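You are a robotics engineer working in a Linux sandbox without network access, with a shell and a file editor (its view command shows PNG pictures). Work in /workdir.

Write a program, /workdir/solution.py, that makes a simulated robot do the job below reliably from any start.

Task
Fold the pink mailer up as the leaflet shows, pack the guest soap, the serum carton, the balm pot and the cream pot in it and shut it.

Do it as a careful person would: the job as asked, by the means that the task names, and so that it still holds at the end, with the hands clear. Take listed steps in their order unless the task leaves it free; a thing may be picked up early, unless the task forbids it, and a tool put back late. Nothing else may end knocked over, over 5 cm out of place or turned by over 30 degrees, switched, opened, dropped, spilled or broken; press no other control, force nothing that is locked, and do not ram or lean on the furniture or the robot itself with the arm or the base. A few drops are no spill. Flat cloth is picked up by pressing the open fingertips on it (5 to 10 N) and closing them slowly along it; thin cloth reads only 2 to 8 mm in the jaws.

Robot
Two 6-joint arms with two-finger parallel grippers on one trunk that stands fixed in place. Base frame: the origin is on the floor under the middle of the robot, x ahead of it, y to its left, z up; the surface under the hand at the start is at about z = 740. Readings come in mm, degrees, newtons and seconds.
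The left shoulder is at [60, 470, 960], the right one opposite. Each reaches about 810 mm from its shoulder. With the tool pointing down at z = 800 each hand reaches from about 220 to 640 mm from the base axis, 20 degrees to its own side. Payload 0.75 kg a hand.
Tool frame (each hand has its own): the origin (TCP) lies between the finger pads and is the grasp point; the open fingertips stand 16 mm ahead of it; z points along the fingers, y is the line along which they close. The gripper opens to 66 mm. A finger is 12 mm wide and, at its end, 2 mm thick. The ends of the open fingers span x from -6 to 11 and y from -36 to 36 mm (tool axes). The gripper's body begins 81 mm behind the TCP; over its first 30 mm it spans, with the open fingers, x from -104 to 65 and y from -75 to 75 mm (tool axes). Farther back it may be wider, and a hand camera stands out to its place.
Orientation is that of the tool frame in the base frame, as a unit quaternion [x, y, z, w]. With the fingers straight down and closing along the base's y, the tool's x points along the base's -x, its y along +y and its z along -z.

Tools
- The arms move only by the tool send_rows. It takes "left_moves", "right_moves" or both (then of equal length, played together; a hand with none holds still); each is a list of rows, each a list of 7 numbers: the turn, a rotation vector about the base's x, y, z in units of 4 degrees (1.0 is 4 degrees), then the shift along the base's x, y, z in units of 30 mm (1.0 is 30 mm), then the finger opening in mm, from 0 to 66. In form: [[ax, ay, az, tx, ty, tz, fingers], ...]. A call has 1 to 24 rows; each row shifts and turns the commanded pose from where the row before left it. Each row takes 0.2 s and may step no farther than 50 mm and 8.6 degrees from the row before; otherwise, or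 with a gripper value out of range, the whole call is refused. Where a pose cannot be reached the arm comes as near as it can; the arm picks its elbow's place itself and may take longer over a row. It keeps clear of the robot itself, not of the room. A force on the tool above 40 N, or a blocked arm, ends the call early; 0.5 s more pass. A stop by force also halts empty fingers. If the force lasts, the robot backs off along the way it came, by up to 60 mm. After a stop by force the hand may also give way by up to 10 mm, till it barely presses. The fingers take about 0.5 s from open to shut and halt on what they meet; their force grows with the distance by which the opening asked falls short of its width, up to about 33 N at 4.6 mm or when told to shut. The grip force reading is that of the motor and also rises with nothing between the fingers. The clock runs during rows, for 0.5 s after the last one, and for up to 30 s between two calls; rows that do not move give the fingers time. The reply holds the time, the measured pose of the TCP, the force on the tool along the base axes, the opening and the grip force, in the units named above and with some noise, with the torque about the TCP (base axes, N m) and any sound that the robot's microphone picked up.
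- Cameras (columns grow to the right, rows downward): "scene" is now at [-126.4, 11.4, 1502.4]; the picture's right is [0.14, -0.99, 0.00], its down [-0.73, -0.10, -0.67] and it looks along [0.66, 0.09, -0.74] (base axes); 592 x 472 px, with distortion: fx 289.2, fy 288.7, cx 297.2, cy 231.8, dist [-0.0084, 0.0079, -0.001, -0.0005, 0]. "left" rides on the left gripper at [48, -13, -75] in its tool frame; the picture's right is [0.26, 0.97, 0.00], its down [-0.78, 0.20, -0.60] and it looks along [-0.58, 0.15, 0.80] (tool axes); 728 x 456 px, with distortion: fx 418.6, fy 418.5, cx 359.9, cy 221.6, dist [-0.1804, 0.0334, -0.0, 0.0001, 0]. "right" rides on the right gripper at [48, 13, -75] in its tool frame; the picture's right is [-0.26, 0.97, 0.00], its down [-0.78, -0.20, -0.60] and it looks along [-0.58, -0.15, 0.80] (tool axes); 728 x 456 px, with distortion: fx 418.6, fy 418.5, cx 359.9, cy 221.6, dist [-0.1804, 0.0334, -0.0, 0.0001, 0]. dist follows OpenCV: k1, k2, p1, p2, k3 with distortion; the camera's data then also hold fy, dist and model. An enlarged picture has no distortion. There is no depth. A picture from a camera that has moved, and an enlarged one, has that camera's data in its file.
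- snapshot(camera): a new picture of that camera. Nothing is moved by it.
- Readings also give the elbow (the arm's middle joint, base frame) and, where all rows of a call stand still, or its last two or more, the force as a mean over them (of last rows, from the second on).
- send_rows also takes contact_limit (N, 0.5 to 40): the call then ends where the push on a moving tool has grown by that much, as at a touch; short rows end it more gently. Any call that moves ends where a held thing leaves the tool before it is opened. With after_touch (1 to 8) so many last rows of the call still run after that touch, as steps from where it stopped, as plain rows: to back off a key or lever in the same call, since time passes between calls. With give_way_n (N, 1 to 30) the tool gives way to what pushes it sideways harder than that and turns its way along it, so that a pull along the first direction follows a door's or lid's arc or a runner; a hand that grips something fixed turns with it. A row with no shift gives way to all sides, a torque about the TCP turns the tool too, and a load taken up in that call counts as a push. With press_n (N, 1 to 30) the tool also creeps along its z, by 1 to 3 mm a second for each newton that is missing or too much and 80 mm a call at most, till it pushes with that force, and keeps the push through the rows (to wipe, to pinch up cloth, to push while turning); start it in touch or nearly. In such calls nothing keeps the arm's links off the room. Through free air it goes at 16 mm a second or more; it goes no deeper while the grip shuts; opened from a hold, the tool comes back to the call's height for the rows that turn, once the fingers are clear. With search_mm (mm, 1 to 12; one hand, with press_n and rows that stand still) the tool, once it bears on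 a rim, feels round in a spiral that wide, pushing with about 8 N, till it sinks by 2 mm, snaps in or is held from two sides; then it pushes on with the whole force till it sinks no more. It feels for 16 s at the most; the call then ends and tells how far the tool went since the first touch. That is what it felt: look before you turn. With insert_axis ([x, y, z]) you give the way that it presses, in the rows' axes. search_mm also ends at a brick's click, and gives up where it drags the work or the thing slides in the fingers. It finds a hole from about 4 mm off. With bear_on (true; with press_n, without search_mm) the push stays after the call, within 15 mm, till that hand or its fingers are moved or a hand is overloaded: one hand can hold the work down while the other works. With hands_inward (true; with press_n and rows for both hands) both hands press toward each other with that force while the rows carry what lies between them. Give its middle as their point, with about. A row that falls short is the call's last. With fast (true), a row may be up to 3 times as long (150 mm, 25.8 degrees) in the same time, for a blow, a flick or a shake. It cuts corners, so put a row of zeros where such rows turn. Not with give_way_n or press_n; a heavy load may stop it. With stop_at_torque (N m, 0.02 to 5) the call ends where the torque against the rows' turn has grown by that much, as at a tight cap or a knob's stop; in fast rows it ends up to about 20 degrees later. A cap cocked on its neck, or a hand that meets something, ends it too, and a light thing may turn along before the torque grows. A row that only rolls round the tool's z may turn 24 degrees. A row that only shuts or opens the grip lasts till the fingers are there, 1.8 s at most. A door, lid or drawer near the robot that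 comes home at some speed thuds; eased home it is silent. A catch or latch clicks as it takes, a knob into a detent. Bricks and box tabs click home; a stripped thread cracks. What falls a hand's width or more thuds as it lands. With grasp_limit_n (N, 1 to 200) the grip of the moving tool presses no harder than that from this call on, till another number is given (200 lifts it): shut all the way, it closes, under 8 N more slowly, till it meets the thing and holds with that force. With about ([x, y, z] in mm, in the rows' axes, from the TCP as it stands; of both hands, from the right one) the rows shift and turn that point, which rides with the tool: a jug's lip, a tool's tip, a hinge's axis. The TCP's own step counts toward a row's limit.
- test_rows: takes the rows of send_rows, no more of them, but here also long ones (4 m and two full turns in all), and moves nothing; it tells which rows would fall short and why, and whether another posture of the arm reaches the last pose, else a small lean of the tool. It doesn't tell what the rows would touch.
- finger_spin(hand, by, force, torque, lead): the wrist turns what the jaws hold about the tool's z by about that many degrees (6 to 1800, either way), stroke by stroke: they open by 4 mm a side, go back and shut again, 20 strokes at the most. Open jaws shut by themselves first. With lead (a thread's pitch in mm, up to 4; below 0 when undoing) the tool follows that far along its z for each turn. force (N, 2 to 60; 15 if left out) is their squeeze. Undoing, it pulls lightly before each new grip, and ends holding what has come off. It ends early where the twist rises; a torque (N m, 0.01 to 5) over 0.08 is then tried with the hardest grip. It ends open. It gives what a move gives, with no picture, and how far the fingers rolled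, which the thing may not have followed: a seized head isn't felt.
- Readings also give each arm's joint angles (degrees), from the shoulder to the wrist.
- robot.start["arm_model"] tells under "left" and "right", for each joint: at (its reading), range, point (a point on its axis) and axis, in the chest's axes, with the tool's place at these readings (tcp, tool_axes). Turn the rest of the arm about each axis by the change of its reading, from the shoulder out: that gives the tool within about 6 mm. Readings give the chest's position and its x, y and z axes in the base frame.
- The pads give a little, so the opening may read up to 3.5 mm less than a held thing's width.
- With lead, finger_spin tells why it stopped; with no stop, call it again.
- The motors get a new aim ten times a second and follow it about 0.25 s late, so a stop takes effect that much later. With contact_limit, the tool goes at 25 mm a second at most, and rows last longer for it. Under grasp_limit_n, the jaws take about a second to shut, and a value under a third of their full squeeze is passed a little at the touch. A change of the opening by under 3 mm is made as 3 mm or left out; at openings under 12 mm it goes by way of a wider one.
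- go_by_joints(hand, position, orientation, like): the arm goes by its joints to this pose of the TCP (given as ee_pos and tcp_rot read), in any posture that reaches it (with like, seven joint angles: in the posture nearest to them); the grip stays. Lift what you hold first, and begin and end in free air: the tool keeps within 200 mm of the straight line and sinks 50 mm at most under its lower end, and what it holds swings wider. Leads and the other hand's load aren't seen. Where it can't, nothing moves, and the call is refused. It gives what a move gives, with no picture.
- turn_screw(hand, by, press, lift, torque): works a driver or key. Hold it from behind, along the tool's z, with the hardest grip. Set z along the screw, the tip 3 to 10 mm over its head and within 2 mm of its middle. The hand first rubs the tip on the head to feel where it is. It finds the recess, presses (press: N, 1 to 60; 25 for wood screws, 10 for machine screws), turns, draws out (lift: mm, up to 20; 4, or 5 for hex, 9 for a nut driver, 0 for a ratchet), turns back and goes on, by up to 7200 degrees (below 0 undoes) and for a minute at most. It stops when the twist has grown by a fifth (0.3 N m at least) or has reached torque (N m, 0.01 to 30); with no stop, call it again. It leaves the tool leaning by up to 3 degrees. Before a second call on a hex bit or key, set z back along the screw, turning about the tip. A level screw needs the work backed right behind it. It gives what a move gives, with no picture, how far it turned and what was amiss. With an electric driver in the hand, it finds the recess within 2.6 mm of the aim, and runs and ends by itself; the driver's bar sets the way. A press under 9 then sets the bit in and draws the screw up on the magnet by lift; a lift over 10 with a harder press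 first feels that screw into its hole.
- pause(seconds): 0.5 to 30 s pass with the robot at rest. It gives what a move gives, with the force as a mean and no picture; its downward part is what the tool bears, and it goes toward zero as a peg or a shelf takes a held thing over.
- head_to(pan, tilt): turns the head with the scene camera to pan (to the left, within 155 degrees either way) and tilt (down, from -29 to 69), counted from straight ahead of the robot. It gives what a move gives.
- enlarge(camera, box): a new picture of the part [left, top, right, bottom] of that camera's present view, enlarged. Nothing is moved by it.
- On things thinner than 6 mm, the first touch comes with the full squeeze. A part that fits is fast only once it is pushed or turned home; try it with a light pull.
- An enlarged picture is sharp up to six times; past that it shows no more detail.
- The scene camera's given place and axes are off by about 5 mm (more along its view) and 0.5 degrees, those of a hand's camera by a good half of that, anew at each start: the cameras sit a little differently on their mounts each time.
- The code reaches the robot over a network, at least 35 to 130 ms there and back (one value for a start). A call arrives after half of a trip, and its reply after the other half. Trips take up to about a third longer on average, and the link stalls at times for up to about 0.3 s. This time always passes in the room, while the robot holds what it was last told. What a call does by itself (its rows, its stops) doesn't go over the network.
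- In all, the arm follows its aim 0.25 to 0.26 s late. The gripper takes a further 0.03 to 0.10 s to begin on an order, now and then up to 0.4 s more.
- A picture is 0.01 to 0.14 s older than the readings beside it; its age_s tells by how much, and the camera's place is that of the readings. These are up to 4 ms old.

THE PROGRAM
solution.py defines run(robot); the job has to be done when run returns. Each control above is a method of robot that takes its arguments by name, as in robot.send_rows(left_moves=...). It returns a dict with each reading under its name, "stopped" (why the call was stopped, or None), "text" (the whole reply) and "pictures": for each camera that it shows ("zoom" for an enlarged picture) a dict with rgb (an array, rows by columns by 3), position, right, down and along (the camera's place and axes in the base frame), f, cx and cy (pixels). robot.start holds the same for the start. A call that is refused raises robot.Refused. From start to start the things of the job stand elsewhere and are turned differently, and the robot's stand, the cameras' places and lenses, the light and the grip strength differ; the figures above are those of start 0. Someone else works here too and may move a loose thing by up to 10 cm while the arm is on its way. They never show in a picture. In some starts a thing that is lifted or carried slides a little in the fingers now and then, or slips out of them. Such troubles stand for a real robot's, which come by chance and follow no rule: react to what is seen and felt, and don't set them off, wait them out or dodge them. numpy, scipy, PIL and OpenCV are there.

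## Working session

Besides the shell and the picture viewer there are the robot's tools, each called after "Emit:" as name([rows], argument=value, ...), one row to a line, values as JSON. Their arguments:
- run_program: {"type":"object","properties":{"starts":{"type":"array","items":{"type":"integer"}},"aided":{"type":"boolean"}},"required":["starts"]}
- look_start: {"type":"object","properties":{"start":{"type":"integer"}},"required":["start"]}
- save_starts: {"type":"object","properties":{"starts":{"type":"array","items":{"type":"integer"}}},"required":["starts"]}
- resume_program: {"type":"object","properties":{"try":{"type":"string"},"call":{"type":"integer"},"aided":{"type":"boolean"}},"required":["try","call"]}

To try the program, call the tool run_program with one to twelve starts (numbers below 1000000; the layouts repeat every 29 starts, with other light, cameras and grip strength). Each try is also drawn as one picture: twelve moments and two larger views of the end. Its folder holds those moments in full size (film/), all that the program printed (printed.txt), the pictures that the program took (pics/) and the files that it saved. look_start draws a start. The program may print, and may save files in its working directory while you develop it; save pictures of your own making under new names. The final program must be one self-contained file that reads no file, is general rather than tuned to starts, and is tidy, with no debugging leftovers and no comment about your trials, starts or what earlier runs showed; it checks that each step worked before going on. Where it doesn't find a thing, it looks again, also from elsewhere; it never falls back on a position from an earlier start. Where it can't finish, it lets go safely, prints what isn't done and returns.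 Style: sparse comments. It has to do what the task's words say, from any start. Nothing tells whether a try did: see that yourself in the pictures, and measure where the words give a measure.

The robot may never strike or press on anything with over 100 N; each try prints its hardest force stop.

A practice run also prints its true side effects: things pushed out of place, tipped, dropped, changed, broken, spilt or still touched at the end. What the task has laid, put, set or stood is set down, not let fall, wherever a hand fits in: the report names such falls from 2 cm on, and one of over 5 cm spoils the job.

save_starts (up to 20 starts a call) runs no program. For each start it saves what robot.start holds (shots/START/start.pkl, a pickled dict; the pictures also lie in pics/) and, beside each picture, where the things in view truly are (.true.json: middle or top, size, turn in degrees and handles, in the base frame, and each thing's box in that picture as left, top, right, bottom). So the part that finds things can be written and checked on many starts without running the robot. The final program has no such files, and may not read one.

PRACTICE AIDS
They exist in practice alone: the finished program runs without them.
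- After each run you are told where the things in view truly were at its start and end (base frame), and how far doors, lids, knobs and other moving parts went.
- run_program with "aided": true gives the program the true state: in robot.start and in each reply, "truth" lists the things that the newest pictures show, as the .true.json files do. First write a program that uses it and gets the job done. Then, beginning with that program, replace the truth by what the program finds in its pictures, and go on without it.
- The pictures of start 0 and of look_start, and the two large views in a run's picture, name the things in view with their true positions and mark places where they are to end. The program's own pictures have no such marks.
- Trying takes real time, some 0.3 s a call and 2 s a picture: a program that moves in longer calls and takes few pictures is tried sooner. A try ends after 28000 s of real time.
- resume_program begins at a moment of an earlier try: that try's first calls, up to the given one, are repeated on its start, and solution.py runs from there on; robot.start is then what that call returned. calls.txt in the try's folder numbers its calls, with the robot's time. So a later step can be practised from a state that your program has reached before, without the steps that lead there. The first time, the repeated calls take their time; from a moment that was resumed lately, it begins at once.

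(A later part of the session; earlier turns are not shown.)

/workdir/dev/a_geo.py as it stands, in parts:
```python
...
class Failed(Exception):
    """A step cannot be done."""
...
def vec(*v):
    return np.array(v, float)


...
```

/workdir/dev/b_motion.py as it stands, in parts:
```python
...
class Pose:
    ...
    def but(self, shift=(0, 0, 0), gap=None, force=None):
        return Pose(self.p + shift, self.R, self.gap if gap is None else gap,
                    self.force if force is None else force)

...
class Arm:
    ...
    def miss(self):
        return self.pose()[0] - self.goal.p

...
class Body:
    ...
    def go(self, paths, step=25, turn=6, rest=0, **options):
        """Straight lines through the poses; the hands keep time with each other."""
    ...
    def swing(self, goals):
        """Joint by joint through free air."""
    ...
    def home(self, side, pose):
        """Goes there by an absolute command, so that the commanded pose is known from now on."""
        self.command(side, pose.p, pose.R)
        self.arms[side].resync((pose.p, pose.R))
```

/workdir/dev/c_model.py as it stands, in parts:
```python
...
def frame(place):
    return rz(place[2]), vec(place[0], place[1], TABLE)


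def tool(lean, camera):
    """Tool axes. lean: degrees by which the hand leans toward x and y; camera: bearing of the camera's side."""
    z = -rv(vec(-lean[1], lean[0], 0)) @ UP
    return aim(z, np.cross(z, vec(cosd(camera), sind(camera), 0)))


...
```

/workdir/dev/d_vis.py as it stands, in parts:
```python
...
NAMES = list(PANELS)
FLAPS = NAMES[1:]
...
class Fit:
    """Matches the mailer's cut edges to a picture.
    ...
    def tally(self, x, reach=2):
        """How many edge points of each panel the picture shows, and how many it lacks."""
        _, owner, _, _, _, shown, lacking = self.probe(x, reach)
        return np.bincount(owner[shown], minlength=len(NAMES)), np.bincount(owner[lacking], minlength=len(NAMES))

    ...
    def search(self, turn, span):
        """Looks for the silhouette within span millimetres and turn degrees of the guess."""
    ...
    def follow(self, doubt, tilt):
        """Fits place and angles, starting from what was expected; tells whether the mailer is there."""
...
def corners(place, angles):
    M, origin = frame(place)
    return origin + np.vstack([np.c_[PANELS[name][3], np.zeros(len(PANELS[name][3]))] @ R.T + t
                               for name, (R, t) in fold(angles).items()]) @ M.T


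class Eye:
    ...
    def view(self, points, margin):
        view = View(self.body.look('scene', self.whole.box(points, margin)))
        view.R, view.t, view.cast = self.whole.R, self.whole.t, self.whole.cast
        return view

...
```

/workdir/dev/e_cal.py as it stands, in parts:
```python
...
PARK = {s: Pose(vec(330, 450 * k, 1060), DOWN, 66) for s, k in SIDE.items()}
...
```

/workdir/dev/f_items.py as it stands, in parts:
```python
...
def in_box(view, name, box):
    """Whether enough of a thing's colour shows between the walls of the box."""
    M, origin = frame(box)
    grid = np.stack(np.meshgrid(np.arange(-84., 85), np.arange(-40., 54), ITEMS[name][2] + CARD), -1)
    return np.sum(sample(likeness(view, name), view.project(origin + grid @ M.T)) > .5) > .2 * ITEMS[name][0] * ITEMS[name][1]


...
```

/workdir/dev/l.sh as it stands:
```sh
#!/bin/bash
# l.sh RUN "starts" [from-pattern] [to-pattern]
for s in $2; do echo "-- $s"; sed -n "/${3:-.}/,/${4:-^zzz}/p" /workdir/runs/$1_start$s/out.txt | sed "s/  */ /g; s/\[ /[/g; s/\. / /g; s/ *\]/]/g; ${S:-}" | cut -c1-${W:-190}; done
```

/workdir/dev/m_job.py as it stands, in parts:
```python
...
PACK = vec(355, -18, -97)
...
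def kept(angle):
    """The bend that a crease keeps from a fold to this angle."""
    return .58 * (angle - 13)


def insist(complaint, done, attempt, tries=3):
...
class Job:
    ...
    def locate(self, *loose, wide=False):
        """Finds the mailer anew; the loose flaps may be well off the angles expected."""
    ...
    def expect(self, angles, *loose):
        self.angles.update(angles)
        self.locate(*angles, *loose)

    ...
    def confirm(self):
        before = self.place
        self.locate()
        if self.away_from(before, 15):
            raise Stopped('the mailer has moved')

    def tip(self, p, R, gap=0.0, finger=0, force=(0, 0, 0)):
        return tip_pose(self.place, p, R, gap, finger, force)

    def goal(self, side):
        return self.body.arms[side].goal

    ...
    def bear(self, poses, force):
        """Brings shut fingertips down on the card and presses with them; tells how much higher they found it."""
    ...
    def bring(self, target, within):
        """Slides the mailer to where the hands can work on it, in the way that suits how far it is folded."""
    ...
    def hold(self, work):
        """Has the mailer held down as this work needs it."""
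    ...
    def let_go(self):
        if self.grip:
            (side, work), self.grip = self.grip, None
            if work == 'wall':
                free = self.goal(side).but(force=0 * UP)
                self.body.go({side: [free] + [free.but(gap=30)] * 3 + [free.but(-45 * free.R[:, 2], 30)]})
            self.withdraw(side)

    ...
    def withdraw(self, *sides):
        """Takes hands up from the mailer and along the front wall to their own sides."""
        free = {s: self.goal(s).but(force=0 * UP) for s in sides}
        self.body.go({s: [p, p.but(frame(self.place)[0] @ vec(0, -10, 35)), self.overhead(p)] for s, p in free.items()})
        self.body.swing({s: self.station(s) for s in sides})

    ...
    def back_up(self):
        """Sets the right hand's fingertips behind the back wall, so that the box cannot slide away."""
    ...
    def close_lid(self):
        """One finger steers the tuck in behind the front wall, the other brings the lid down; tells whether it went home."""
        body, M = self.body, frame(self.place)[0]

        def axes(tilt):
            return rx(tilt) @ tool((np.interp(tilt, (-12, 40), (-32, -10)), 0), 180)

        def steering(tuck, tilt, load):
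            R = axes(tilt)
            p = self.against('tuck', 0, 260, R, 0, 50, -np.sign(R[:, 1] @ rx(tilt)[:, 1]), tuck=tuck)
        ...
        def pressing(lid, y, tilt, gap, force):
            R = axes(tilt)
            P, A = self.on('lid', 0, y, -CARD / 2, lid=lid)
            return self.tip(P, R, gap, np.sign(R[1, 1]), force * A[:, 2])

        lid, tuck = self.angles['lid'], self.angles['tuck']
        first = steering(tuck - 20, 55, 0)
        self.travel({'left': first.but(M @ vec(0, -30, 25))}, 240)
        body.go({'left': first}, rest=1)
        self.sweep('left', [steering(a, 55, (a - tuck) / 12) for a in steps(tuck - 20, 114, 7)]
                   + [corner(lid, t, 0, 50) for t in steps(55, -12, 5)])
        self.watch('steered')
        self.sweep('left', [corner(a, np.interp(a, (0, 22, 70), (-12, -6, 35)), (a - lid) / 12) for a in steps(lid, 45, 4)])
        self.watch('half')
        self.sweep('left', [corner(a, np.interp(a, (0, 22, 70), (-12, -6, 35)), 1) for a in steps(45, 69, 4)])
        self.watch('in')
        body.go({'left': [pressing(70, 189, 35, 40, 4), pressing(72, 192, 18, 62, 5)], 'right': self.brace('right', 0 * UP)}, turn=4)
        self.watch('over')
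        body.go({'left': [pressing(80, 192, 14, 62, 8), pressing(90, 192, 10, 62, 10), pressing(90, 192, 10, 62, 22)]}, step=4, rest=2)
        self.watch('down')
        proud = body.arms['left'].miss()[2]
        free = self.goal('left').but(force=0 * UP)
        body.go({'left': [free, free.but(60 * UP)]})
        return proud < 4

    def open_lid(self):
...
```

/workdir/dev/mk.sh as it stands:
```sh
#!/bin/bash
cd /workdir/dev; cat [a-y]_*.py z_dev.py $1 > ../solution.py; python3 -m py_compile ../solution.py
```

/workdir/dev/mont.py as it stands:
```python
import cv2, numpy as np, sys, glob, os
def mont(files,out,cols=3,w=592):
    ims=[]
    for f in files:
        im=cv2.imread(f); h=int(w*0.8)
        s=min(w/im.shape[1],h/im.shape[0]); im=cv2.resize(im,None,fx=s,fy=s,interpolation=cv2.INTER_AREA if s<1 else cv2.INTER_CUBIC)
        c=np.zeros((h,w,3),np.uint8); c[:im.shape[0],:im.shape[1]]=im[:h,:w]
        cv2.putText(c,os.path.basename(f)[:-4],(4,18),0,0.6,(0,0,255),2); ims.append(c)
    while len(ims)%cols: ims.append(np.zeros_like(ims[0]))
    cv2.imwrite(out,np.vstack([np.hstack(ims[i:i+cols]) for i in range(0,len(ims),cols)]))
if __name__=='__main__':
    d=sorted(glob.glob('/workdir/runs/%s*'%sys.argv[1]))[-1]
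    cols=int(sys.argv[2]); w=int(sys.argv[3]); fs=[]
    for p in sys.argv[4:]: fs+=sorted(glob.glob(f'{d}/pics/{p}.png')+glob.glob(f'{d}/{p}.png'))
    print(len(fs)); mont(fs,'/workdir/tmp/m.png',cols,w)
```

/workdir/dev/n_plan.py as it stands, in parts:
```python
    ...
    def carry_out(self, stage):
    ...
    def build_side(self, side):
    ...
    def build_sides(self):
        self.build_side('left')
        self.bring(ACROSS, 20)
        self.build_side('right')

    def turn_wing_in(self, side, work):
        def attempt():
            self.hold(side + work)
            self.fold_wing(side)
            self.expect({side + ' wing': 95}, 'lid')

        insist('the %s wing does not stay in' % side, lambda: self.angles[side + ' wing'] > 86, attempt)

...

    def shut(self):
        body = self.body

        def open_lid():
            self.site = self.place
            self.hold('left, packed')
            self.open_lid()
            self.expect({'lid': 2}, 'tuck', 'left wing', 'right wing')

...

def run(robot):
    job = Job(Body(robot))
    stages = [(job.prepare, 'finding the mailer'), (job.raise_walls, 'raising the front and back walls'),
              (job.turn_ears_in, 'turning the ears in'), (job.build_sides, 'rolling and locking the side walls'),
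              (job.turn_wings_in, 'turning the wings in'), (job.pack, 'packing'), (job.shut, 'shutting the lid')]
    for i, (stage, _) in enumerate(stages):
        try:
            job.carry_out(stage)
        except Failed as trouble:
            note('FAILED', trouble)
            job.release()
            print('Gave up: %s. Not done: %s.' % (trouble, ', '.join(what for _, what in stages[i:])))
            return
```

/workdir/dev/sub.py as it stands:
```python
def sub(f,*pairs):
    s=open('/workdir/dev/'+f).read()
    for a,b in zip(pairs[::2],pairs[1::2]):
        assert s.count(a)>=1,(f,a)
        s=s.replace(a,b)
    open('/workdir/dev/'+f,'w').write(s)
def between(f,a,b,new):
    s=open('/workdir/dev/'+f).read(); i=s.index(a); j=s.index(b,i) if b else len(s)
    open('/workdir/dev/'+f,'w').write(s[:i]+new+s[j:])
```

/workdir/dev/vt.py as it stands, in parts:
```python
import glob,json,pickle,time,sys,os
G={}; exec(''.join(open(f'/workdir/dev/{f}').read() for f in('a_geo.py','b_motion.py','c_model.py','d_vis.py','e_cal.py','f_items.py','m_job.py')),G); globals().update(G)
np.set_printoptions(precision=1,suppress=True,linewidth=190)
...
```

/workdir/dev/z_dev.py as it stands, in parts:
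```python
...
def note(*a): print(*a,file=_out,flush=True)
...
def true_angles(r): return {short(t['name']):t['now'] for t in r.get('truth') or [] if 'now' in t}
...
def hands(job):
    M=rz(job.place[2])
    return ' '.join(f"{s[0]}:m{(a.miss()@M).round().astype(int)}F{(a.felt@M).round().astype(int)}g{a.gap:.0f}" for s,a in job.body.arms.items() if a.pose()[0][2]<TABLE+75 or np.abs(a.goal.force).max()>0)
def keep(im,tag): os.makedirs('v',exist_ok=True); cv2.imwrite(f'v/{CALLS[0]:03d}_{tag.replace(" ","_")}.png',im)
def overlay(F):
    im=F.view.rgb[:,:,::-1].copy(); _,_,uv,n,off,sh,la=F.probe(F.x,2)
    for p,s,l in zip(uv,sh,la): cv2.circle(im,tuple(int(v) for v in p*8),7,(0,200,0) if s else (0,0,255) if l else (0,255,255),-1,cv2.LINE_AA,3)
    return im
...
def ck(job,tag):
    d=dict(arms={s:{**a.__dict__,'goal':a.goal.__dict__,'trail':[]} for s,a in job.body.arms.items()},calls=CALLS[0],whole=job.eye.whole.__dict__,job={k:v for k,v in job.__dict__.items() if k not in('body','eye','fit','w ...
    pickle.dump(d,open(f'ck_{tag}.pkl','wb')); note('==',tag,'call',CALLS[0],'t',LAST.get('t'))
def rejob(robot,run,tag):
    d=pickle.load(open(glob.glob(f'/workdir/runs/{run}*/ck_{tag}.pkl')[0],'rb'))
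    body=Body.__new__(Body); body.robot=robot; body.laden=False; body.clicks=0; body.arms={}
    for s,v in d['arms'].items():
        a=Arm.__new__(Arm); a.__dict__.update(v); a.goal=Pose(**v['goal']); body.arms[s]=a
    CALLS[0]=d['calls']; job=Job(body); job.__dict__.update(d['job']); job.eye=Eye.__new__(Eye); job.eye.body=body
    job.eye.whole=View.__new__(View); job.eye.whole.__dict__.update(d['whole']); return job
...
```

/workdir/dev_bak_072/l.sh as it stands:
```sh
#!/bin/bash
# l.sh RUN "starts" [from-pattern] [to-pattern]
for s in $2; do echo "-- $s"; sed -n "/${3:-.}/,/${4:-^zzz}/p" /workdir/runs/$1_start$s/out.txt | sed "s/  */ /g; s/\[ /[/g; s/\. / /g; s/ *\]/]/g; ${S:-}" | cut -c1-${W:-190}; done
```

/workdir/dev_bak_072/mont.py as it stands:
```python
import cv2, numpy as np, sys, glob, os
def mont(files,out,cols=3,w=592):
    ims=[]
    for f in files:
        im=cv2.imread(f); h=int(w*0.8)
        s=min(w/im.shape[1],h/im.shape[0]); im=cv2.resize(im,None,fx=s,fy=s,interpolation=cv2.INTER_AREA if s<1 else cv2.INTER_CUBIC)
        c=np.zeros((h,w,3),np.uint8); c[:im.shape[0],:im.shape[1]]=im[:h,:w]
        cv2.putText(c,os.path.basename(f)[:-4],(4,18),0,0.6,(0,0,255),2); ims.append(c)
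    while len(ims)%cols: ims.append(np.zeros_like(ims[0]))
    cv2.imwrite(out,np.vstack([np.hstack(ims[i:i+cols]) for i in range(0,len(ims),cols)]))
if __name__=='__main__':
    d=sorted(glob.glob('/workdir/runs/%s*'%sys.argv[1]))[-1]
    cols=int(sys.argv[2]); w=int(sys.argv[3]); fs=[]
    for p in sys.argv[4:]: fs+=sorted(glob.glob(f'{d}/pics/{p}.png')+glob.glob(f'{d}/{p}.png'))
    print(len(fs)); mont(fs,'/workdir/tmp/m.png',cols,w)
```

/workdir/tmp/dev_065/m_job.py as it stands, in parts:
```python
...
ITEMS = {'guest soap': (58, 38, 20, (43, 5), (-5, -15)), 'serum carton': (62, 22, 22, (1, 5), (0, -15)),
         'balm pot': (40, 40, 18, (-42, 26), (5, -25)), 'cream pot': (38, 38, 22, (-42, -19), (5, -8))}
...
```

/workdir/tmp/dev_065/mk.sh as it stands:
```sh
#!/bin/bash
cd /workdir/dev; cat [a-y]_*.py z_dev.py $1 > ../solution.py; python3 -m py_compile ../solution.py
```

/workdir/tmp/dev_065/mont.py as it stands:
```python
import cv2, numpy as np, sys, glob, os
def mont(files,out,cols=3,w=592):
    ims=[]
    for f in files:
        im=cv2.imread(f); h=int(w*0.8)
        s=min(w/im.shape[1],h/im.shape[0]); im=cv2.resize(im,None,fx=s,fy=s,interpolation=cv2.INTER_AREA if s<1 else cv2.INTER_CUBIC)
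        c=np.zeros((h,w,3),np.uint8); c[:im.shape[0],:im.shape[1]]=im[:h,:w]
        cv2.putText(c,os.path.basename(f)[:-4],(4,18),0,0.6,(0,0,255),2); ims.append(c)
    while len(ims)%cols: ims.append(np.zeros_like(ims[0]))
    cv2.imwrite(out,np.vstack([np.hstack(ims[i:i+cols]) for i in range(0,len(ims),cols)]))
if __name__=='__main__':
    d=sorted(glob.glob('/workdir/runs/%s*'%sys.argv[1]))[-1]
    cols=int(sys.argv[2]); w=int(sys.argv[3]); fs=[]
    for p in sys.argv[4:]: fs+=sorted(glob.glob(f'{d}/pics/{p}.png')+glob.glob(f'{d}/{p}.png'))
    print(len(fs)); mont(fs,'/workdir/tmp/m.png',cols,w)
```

Emit:
resume_program(try="073_start20", call=375, aided=true)

```text
start 20: the program crashed; ended at 1378 s after 352 calls; force stops 5, the hardest at 52 N; side effects: gift box right side is still touched; gift box right roll is still touched; balm pot was let fall 5 cm into its place; picture: runs/079_start20/film.png
truly, at the start (base frame, mm): pink mailer middle [411.0, -124.0, 741.0], turned -116.0 degrees; guest soap middle [392.0, 300.0, 758.0], turned -98.0 degrees; pink mailer inside top [414.0, -126.0, 743.0], turned -116.0 degrees; serum carton middle [469.0, 194.0, 759.0], turned -107.0 degrees; balm pot middle [374.0, 209.0, 757.0], turned -92.0 degrees; cream pot middle [486.0, 283.0, 759.0], turned -114.0 degrees; pink mailer front wall middle [334.0, -88.0, 741.0], turned to 0.0 degrees (shut 90.0, open 0.0); pink mailer left front ear middle [384.0, 15.0, 741.0], turned to -0.0 degrees (shut 90.0, open 0.0); sample board middle [429.0, 246.0, 744.0], turned -102.0 degrees; pink mailer left outer wall middle [464.0, -14.0, 741.0], turned to -0.0 degrees (shut 90.0, open 0.0); pink mailer left wall top middle [478.0, 15.0, 741.0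], turned to 0.0 degrees (shut 90.0, open 0.0); pink mailer right front ear middle [285.0, -192.0, 741.0], turned to -0.0 degrees (shut 90.0, open 0.0); pink mailer left inner wall middle [491.0, 44.0, 741.0], turned to 0.0 degrees (shut 90.0, open 0.0); pink mailer back wall middle [488.0, -161.0, 741.0], turned to -0.0 degrees (shut 90.0, open 0.0); pink mailer right outer wall middle [358.0, -235.0, 741.0], turned to -0.0 degrees (shut 90.0, open 0.0); pink mailer left back ear middle [536.0, -57.0, 741.0], turned to 0.0 degrees (shut 90.0, open 0.0)
truly, at the end (base frame, mm): pink mailer middle [358.0, -67.0, 741.0], turned -67.0 degrees; cream pot middle [343.0, -67.0, 754.0], turned -130.0 degrees; pink mailer right wall top middle [393.0, -150.0, 800.0], turned to 88.2 degrees (shut 90.0, open 0.0); pink mailer left front ear middle [293.0, 3.0, 769.0], turned to 89.5 degrees (shut 90.0, open 0.0); pink mailer left outer wall middle [321.0, 19.0, 771.0], turned to 89.5 degrees (shut 90.0, open 0.0); pink mailer left inner wall middle [324.0, 12.0, 771.0], turned to 92.2 degrees (shut 90.0, open 0.0); pink mailer right lid wing middle [389.0, -142.0, 779.0], turned to 94.1 degrees (shut 90.0, open 0.0); pink mailer right outer wall middle [395.0, -154.0, 771.0], turned to 89.5 degrees (shut 90.0, open 0.0); pink mailer right inner wall middle [392.0, -147.0, 771.0], turned to 91.1 degrees (shut 90.0, open 0.0); pink mailer left lid wing middle [326.0, 8.0, 778.0], turned to 89.1 degrees (shut 90.0, open 0.0); pink mailer left wall top middle [323.0, 16.0, 800.0], turned to 87.0 degrees (shut 90.0, open 0.0); pink mailer right front ear middle [364.0, -163.0, 769.0], turned to 89.5 degrees (shut 90.0, open 0.0); pink mailer lid middle [359.0, -67.0, 800.0],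 turned to 89.0 degrees (shut 90.0, open 0.0); pink mailer tuck flap middle [309.0, -88.0, 774.0], turned to 90.6 degrees (shut 90.0, open 0.0); pink mailer front wall middle [306.0, -90.0, 770.0], turned to 89.4 degrees (shut 90.0, open 0.0); pink mailer back wall middle [410.0, -46.0, 771.0], turned to 90.7 degrees (shut 90.0, open 0.0)
truly, parts that move: pink mailer front wall turns from 90 (shut) to 0 (open) degrees: 0 at the start, 0 to 90 on the way, 89.4 at the end; pink mailer left front ear turns from 90 (shut) to 0 (open) degrees: -0 at the start, -0 to 90 on the way, 89.5 at the end; pink mailer left outer wall turns from 90 (shut) to 0 (open) degrees: -0 at the start, -0 to 90.4 on the way, 89.5 at the end; pink mailer left wall top turns from 90 (shut) to 0 (open) degrees: 0 at the start, 0 to 87.5 on the way, 87 at the end; pink mailer right front ear turns from 90 (shut) to 0 (open) degrees: -0 at the start, -0 to 90 on the way, 89.5 at the end; pink mailer left inner wall turns from 90 (shut) to 0 (open) degrees: 0 at the start, 0 to 92.2 on the way, 92.2 at the end; pink mailer back wall turns from 90 (shut) to 0 (open) degrees: -0 at the start, -0 to 91.3 on the way, 90.7 at the end; pink mailer right outer wall turns from 90 (shut) to 0 (open) degrees: -0 at the start, -0 to 90.4 on the way, 89.5 at the end
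Traceback (most recent call last):
  File "solution.py", line 1922, in run
    job.carry_out(job.pack); job.carry_out(job.shut)
                             ~~~~~~~~~~~~~^^^^^^^^^^
  File "solution.py", line 1602, in carry_out
    return stage()
  File "solution.py", line 1807, in shut
    insist('the lid does not open again', lambda: self.angles['lid'] < 12, open_lid)
    ~~~~~~^^^^^^^^^^^^^^^^^^^^^^^^^^^^^^^^^^^^^^^^^^^^^^^^^^^^^^^^^^^^^^^^^^^^^^^^^^
  File "solution.py", line 917, in insist
    attempt()
    ~~~~~~~^^
  File "solution.py", line 1799, in open_lid
    self.open_lid()
    ~~~~~~~~~~~~~^^
  File "solution.py", line 1439, in open_lid
    self.enter('left', arc[0].but(ahead), (60, 0, 30))
    ~~~~~~~~~~^^^^^^^^^^^^^^^^^^^^^^^^^^^^^^^^^^^^^^^^
  File "solution.py", line 1253, in enter
    self.body.go({side: [pose.but(frame(self.place)[0] @ (way * vec(-SIDE[side], 1, 1))), pose]}, rest=1)
    ~~~~~~~~~~~~^^^^^^^^^^^^^^^^^^^^^^^^^^^^^^^^^^^^^^^^^^^^^^^^^^^^^^^^^^^^^^^^^^^^^^^^^^^^^^^^^^^^^^^^^
  File "solution.py", line 301, in go
    self.play({s: t + t[-1:] * rest for s, t in tracks.items()}, **options)
    ~~~~~~~~~^^^^^^^^^^^^^^^^^^^^^^^^^^^^^^^^^^^^^^^^^^^^^^^^^^^^^^^^^^^^^^
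  File "solution.py", line 280, in play
    raise Stopped(trouble)
<run_path>.Stopped: stopped in row 8 (left hand): the force on the tool passed its limit at 44 N (the readings are from after the stop); the commanded pose is now the measured one
```

```bash
cd /workdir/dev; S='/carry_out/d; / put \[/d; /pack/s/lid=.*//' ./l.sh 079 20 "STOPPED"
```

```text
-- 20
STOPPED test slip
417 unpacked [356 -20 -97] e[0.3 -2.9 -0.8] 195-1 
 guest[-120, -25, 10]y-89t0 serum[-222, 89, 19]y-10t0 balm [-227, -7, 17]y5t0 cream[-313, 96, 19]y-17t0 |
418 survey guest[347, 103, 0, 740]e[2.5 -1.6 5.8]r-60 serum[472, 190, 73, 748]e[3.1 -4.3 -0.4]r22 balm [377, 206, 36, 748]e[3.4 -2.9 -0]r27 cream[490, 278, 24, 748]e[4.1 -5.4 -0]r24
 422 push_aside pushed l:m[0 0 1]F[-2 -2 0]g60
424 push_aside [353 -65 -97] e[-0.5 -2.9 -0.8] 237-2 
428 hover guest soap [2.2 0.6 173.4] e[4.8 -1 -0.8]
 gap 39.6 [-0.9 1.5 -1.1]
 put down l:m[-1 0 -1]F[1 0 8]g38
449 hover serum carton [3.4 -0.7 -1.2] e[6.5 -5 -1.6]
 gap 21.4 [-0.9 0.5 -2.3]
STOPPED test slip
474 unpacked [355 -67 -98] e[-0.7 -2.6 -0.3] 225-4 
 guest[46, -7, 13]y-89t0 serum[-22, -4, 14]y-7t90 balm [-273, -16, 17]y6t0 cream[-361, 85, 19]y-16t0 |
475 survey serum[355, -45, 74, 743]e[0 -2.5 -0.6]r-19 balm [377, 206, 36, 748]e[3.3 -3.1 -0]r27 cream[490, 278, 24, 748]e[4 -5.4 -0]r24
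478 hover serum carton [2.7 0.7 0] e[2.7 -1.8 -0.6]
 gap 22.6 [-1.4 0.9 -1.1]
 put down l:m[0 0 -1]F[0 -1 4]g22
502 hover balm pot [3.7 1.4 -12] e[7 -1.7 -0]
 gap 38.8 [1 0.5 -0.7]
STOPPED test slip
527 unpacked [356 -66 -97] e[-0.4 -2.9 -0.6] 210-1 
 guest[47, -7, 13]y-89t0 serum[-53, -7, 14]y-86t90 balm [-5, -20, 12]y8t0 cream[-359, 90, 19]y-17t0 |
528 survey balm [339, -59, 24, 743]e[1.9 -2.6 -0]r2 cream[490, 278, 36, 748]e[4 -5.4 -0]r24
535 hover balm pot [-1.2 1.3 -24] e[0.7 -1.3 0]
 gap 39.1 [-0.4 0.4 -2.9]
 put down l:m[2 -2 2]F[-3 -3 1]g39
555 hover cream pot [4.2 -1.2 -24] e[8.3 -6.6 -0]
 gap 36.3 [-1.7 -1.2 -0.3]
 put down l:m[-2 0 0]F[0 0 0]g36
576 unpacked [356 -66 -97] e[-0.5 -2.9 -0.5] 210-1 
 guest[47, -7, 13]y-89t0 serum[-53, -7, 14]y-86t90 balm [-7, 25, 12]y24t0 cream[-7, -16, 14]y-60t0 |
== packed call 576 t 1066.8
589 slide [354 -17 -99] e[1 -3 -0.7] 193-0 
597 confirm [353 -17 -99] e[-0.1 -3.1 -0.5] 194-4 lid=-6/1 r:m[-2 0 0]F[-2 2 -2]g0
 crease_tuck held r:m[-2 0 0]F[-2 3 -2]g0
 crease_tuck turned l:m[-1 1 2]F[0 -1 5]g2 r:m[-1 -2 -1]F[-2 3 -1]g0
606 expect [355 -14 -99] e[0.3 -3.6 -0.6] 186-5 lid=-5/0~3 tuck=41/39~3 r:m[-1 3 2]F[-1 1 -1]g0
== tuck call 606 t 1134.2
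 close_lid steered l:m[-2 0 0]F[-1 -4 3]g50 r:m[-1 -1 2]F[0 2 0]g0
 close_lid half l:m[-2 3 3]F[0 1 5]g39 r:m[-3 -3 2]F[0 0 1]g0
 close_lid in l:m[-2 2 1]F[1 -1 3]g40 r:m[-2 -4 0]F[1 2 1]g0
 close_lid over l:m[-3 -3 -5]F[0 1 1]g62 r:m[-1 1 1]F[1 0 0]g0
 close_lid down l:m[-3 0 6]F[-7 -7 30]g61 r:m[-1 1 1]F[1 -1 0]g0
620 expect [343 -13 -99] e[0.7 -3.1 -1] 189-1 lid=97~9 tuck=90~10 Lwing=90~10 Rwing=90~10 
627 confirm [343 -13 -99] e[1.5 -2.7 -0.9] 175-8 lid=97/92 Rwing=90/94 r:m[2 1 0]F[-2 0 24]g0
630 >> stopped in row 8 (left hand): the force on the tool passed its limit at 52 N (the readings are from after the stop); the commanded pose is now the measured one
STOPPED stopped in row 8 (left hand): the force on the tool passed its limit at 52 N (the readings are from after the stop); the commanded pose is now the measured one
650 confirm [360 -15 -96] e[1.4 -2.8 -0.9] 172-2 lid=105/91 Rwing=90/94 r:m[2 1 -1]F[0 0 20]g0
653 >> stopped in row 9 (right hand): the force on the tool passed its limit at 44 N (the readings are from after the stop); the commanded pose is now the measured one
STOPPED stopped in row 9 (right hand): the force on the tool passed its limit at 44 N (the readings are from after the stop); the commanded pose is now the measured one
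675 confirm [365 -43 -82] e[0.1 -2.7 -0.7] 191-2 lid=113/90 Rwing=90/94 r:m[1 1 -1]F[-1 3 18]g0
678 >> stopped in row 8 (right hand): the force on the tool passed its limit at 40 N (the readings are from after the stop); the commanded pose is now the measured one
STOPPED stopped in row 8 (right hand): the force on the tool passed its limit at 40 N (the readings are from after the stop); the commanded pose is now the measured one
700 confirm [363 -72 -69] e[0.6 -3 -0.7] 215-1 lid=120/89 Rwing=90/94 r:m[11 -10 -21]F[0 1 1]g0
703 >> stopped in row 8 (left hand): the force on the tool passed its limit at 40 N (the readings are from after the stop); the commanded pose is now the measured one
STOPPED stopped in row 8 (left hand): the force on the tool passed its limit at 40 N (the readings are from after the stop); the commanded pose is now the measured one
724 confirm [359 -71 -68] e[0.9 -3.2 -1] 215-3 lid=124/89 Rwing=90/94 r:m[1 0 0]F[-3 0 20]g0
727 >> stopped in row 8 (left hand): the force on the tool passed its limit at 44 N (the readings are from after the stop); the commanded pose is now the measured one
STOPPED stopped in row 8 (left hand): the force on the tool passed its limit at 44 N (the readings are from after the stop); the commanded pose is now the measured one
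```

```bash
cd /workdir/dev; python3 - <<'E'
from sub import *
between('n_plan.py',"    def shut(self","def run(",'''    def looks_shut(self):
        """Whether the things are hidden and the front wall's edge shows before the tuck."""
        self.body.swing(PARK)
        angles = dict.fromkeys(FLAPS, 90.0)
        fit = Fit(self.eye.view(corners(self.place, angles), 50), self.place, angles)
        fit.search(6, 40)
        found = fit.follow(dict.fromkeys(FLAPS, 0), 0)
        shown, lacking = np.array(fit.tally(fit.x))[:, NAMES.index('front')]
        note('shut?', found, shown, lacking, fit.x[6:9], true_angles(LAST['r']).get('lid')); keep(overlay(fit), 'shut')
        if not found or shown < 2 * lacking or any(in_box(fit.view, name, fit.x[6:9]) for name in ITEMS):
            return False
        self.place, self.angles = fit.x[6:9], angles
        return True

    def press_lid(self):
        """Presses the lid home; tells whether it lies level with the walls."""
        proud = self.bear({'left': self.tip((0, -36, 61), tool((-12, -10), 135))}, 18)['left'][2]
        note('proud', proud, hands(self))
        self.withdraw('left')
        return proud < 5

    def tuck_lid_in(self):
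        def open_lid():
            self.site = self.place
            self.hold('left, packed')
            self.open_lid()
            self.expect({'lid': 2}, 'tuck', 'left wing', 'right wing')

        def crease_tuck():
            self.crease_tuck(85)
            self.expect({'tuck': 42}, 'lid')

        self.locate('lid', 'tuck', 'left wing', 'right wing')
        if self.angles['lid'] > 70:
            raise Failed('the lid is stuck')
        insist('the lid does not open again', lambda: self.angles['lid'] < 12, open_lid)
        for side in ('right', 'left'):
            self.turn_wing_in(side, ', packed')
        self.bring(PACK, 25)
        self.let_go()
        self.back_up()
        self.confirm()
        insist('the tuck does not stay bent', lambda: self.angles['tuck'] > 30, crease_tuck)
        ck(self, 'tuck')
        self.close_lid()
        self.body.go({'right': self.goal('right').but(frame(self.place)[0] @ vec(170, 20, 40))})

    def shut(self):
        for _ in range(5):
            if not self.looks_shut():
                self.tuck_lid_in()
            elif self.press_lid() and self.looks_shut():
                return ck(self, 'shut')
        raise Failed('the lid does not stay shut')


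''')
sub('n_plan.py',"""        self.build_side('right')
""","""        self.build_side('right')
        self.angles.update(front=90.0, back=89.0)
        self.fixed.update(('front', 'back'))
""")
sub('m_job.py',"        proud = body.arms['left'].miss()[2]\n","","        return proud < 4\n","","; tells whether it went home.",".",
"        self.watch('steered')\n","        self.watch('steered')\n        self.angles.update(lid=kept(90), tuck=kept(128))\n","pressing(90, 192, 10, 62, 22)","pressing(90, 192, 10, 62, 16)")
E
cat > e3.py <<'E'
def run(robot):
    job=rejob(robot,'079_start20','packed'); job.fit=1; job.angles.update(front=90.0,back=89.0,lid=1); job.fixed.update(('front','back'))
    on=Job.on; n=[0]
    def bad(self,panel,x,y,off=0.0,**a):
        if a.get('tuck')==116 and a['lid']>25: a['tuck']=np.interp(a['lid'],(25,50),(116,70))
        return on(self,panel,x,y,off,**a)
    Job.on=bad; job.looks_shut(); job.tuck_lid_in(); Job.on=on; WATCH.append('close_lid')
    job.carry_out(job.shut)
E
./mk.sh e3.py
```

```text
(no output)
```

Emit:
resume_program(try="079_start20", call=576, aided=true)

```text
start 20: the program ran to its end; ended at 1194 s after 59 calls; force stops 0; side effects: balm pot was let fall 5 cm into its place; picture: runs/080_start20/film.png
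truly, at the start (base frame, mm): pink mailer middle [411.0, -124.0, 741.0], turned -116.0 degrees; guest soap middle [392.0, 300.0, 758.0], turned -98.0 degrees; pink mailer inside top [414.0, -126.0, 743.0], turned -116.0 degrees; serum carton middle [469.0, 194.0, 759.0], turned -107.0 degrees; balm pot middle [374.0, 209.0, 757.0], turned -92.0 degrees; cream pot middle [486.0, 283.0, 759.0], turned -114.0 degrees; pink mailer front wall middle [334.0, -88.0, 741.0], turned to 0.0 degrees (shut 90.0, open 0.0); pink mailer left front ear middle [384.0, 15.0, 741.0], turned to -0.0 degrees (shut 90.0, open 0.0); sample board middle [429.0, 246.0, 744.0], turned -102.0 degrees; pink mailer left outer wall middle [464.0, -14.0, 741.0], turned to -0.0 degrees (shut 90.0, open 0.0); pink mailer left wall top middle [478.0, 15.0, 741.0], turned to 0.0 degrees (shut 90.0, open 0.0); pink mailer right front ear middle [285.0, -192.0, 741.0], turned to -0.0 degrees (shut 90.0, open 0.0); pink mailer left inner wall middle [491.0, 44.0, 741.0], turned to 0.0 degrees (shut 90.0, open 0.0); pink mailer back wall middle [488.0, -161.0, 741.0], turned to -0.0 degrees (shut 90.0, open 0.0); pink mailer right outer wall middle [358.0, -235.0, 741.0], turned to -0.0 degrees (shut 90.0, open 0.0); pink mailer left back ear middle [536.0, -57.0, 741.0], turned to 0.0 degrees (shut 90.0, open 0.0)
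truly, at the end (base frame, mm): pink mailer middle [336.0, -14.0, 741.0], turned -96.0 degrees; orange cloth middle [444.0, -573.0, 765.0], its own corners [[530.0, -548.0, 745.0], [512.0, -618.0, 745.0], [478.0, -615.0, 750.0], [383.0, -490.0, 745.0]], 26% lying open; cloth tray middle [460.0, -575.0, 752.0], turned -90.0 degrees; sample board middle [429.0, 246.0, 744.0], turned -102.0 degrees; pink mailer right wall top middle [326.0, -104.0, 800.0], turned to 88.3 degrees (shut 90.0, open 0.0); pink mailer right outer wall middle [326.0, -107.0, 771.0], turned to 89.5 degrees (shut 90.0, open 0.0)
truly, parts that move: pink mailer front wall turns from 90 (shut) to 0 (open) degrees: 0 at the start, 0 to 90.4 on the way, 89.4 at the end; pink mailer left front ear turns from 90 (shut) to 0 (open) degrees: -0 at the start, -0 to 90.1 on the way, 89.5 at the end; pink mailer left outer wall turns from 90 (shut) to 0 (open) degrees: -0 at the start, -0 to 90.4 on the way, 89.5 at the end; pink mailer left wall top turns from 90 (shut) to 0 (open) degrees: 0 at the start, 0 to 87.5 on the way, 87.4 at the end; pink mailer right front ear turns from 90 (shut) to 0 (open) degrees: -0 at the start, -0 to 90 on the way, 89.5 at the end; pink mailer left inner wall turns from 90 (shut) to 0 (open) degrees: 0 at the start, 0 to 91.9 on the way, 91.9 at the end; pink mailer back wall turns from 90 (shut) to 0 (open) degrees: -0 at the start, -0 to 91.3 on the way, 91.3 at the end; pink mailer right outer wall turns from 90 (shut) to 0 (open) degrees: -0 at the start, -0 to 90.4 on the way, 89.5 at the end
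```

```bash
cd /workdir/dev; ./l.sh 080 20; python3 mont.py 080_start20 5 320 'v/*'
```

```text
-- 20
shut? False 36 0 [356.2 -65.9 -96.8] 0.7
579 tuck_lid_in [356 -66 -97] e[0.7 -3.1 -1.4] 204-1 lid=1/1 tuck=5/1~3 Lwing=88 Rwing=95/94 
592 slide [355 -14 -98] e[1.3 -2.8 -0.7] 196-1 
601 confirm [353 -14 -98] e[-0.7 -2.9 -0.4] 191-1 r:m[0 0 -1]F[-2 3 -2]g0
 crease_tuck held r:m[0 0 0]F[-1 3 -2]g0
 crease_tuck turned l:m[-1 2 2]F[0 -1 4]g2 r:m[-1 -3 -1]F[-1 4 -1]g0
610 expect [356 -15 -98] e[0.2 -3.4 -0.6] 174-1 lid=2/1 tuck=41/41 r:m[1 1 -1]F[-1 0 -1]g0
== tuck call 610 t 1137.4
 close_lid steered l:m[-2 2 -1]F[-1 -4 2]g50 r:m[-1 -3 -1]F[-1 4 -1]g0
 close_lid half l:m[-2 -2 -7]F[1 2 1]g38 r:m[-1 3 2]F[-1 1 -1]g0
 close_lid in l:m[-2 1 -1]F[1 -2 4]g39 r:m[-2 -5 -1]F[1 0 0]g0
 close_lid over l:m[-2 -2 -2]F[0 0 0]g62 r:m[1 0 -1]F[0 -2 -1]g0
 close_lid down l:m[-2 5 13]F[-6 -2 26]g62 r:m[1 0 -1]F[1 0 0]g0
shut? True 54 0 [335 -16.8 -97.3] None
proud -2.682007720898241 l:m[-2 0 0]F[2 2 17]g0
shut? True 56 0 [335.8 -17.1 -97] None
== shut call 635 t 1194.0
7
```

View /workdir/tmp/m.png

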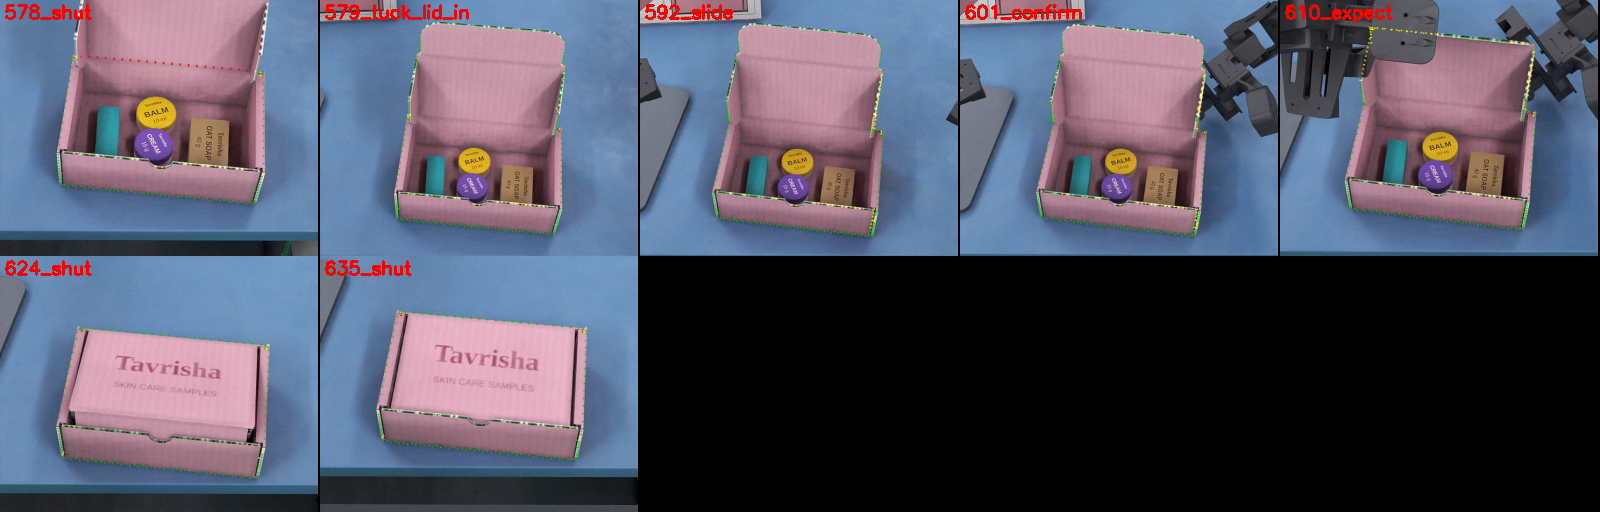

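```bash
cd /workdir/dev; ls -la; cat mk.sh; wc -l [a-z]_*.py; cat l.sh
```

```text
total 268
drwxr-xr-x  3 agent agent  4096 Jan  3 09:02 .
drwxr-xr-x 10 agent agent  4096 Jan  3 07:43 ..
-rw-r--r--  1 agent agent  3703 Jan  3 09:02 a_geo.py
-rw-r--r--  1 agent agent  9169 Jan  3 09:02 b_motion.py
-rw-r--r--  1 agent agent  3062 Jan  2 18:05 c_model.py
-rw-r--r--  1 agent agent   902 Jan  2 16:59 cam.py
-rw-r--r--  1 agent agent 15498 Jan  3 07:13 d_vis.py
-rw-r--r--  1 agent agent  1208 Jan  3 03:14 data24.py
-rw-r--r--  1 agent agent  3182 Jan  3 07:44 dry.py
-rw-r--r--  1 agent agent  1193 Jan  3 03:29 e1.py
-rw-r--r--  1 agent agent     0 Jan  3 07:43 e2.py
-rw-r--r--  1 agent agent   470 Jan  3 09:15 e3.py
-rw-r--r--  1 agent agent  4094 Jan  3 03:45 e_cal.py
-rw-r--r--  1 agent agent  4750 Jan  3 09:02 f_items.py
-rwxr-xr-x  1 agent agent   242 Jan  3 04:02 l.sh
-rw-r--r--  1 agent agent 36602 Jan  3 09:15 m_job.py
-rwxr-xr-x  1 agent agent   111 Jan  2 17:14 mk.sh
-rw-r--r--  1 agent agent   884 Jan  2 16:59 mont.py
-rw-r--r--  1 agent agent 12947 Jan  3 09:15 n_plan.py
-rwxr-xr-x  1 agent agent   128 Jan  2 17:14 o.sh
-rw-r--r--  1 agent agent  2948 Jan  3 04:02 off.py
-rw-r--r--  1 agent agent  1224 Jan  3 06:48 og.py
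drwxr-xr-x  2 agent agent  4096 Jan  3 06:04 old
-rw-r--r--  1 agent agent  4760 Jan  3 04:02 opt.py
-rw-r--r--  1 agent agent  1178 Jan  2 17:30 plot.py
-rwxr-xr-x  1 agent agent   380 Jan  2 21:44 r.sh
-rw-r--r--  1 agent agent   364 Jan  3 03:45 sub.py
-rw-r--r--  1 agent agent   453 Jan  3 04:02 t1.py
-rw-r--r--  1 agent agent  1124 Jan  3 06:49 t2.py
-rw-r--r--  1 agent agent   532 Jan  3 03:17 v1.py
-rw-r--r--  1 agent agent   464 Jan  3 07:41 v10.py
-rw-r--r--  1 agent agent   953 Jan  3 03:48 v11.py
-rw-r--r--  1 agent agent  1586 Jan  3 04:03 v12.py
-rw-r--r--  1 agent agent  1272 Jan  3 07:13 v13.py
-rw-r--r--  1 agent agent  1994 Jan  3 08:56 v14.py
-rw-r--r--  1 agent agent  1259 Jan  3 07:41 v15.py
-rw-r--r--  1 agent agent  1212 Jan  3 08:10 v16.py
-rw-r--r--  1 agent agent  1489 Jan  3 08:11 v17.py
-rw-r--r--  1 agent agent  2188 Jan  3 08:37 v18.py
-rw-r--r--  1 agent agent  1353 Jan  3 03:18 v2.py
-rw-r--r--  1 agent agent   863 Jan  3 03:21 v3.py
-rw-r--r--  1 agent agent   549 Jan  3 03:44 v4.py
-rw-r--r--  1 agent agent  1840 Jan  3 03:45 v5.py
-rw-r--r--  1 agent agent   994 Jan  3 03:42 v6.py
-rw-r--r--  1 agent agent  1091 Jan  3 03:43 v7.py
-rw-r--r--  1 agent agent   453 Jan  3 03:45 v8.py
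-rw-r--r--  1 agent agent  1574 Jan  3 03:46 v9.py
-rw-r--r--  1 agent agent  1042 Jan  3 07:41 vt.py
-rw-r--r--  1 agent agent  5839 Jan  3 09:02 z_dev.py
#!/bin/bash
cd /workdir/dev; cat [a-y]_*.py z_dev.py $1 > ../solution.py; python3 -m py_compile ../solution.py
  141 a_geo.py
  192 b_motion.py
   66 c_model.py
  297 d_vis.py
   85 e_cal.py
   88 f_items.py
  696 m_job.py
  297 n_plan.py
   81 z_dev.py
 1943 total
#!/bin/bash
# l.sh RUN "starts" [from-pattern] [to-pattern]
for s in $2; do echo "-- $s"; sed -n "/${3:-.}/,/${4:-^zzz}/p" /workdir/runs/$1_start$s/out.txt | sed "s/  */ /g; s/\[ /[/g; s/\. / /g; s/ *\]/]/g; ${S:-}" | cut -c1-${W:-190}; done
```

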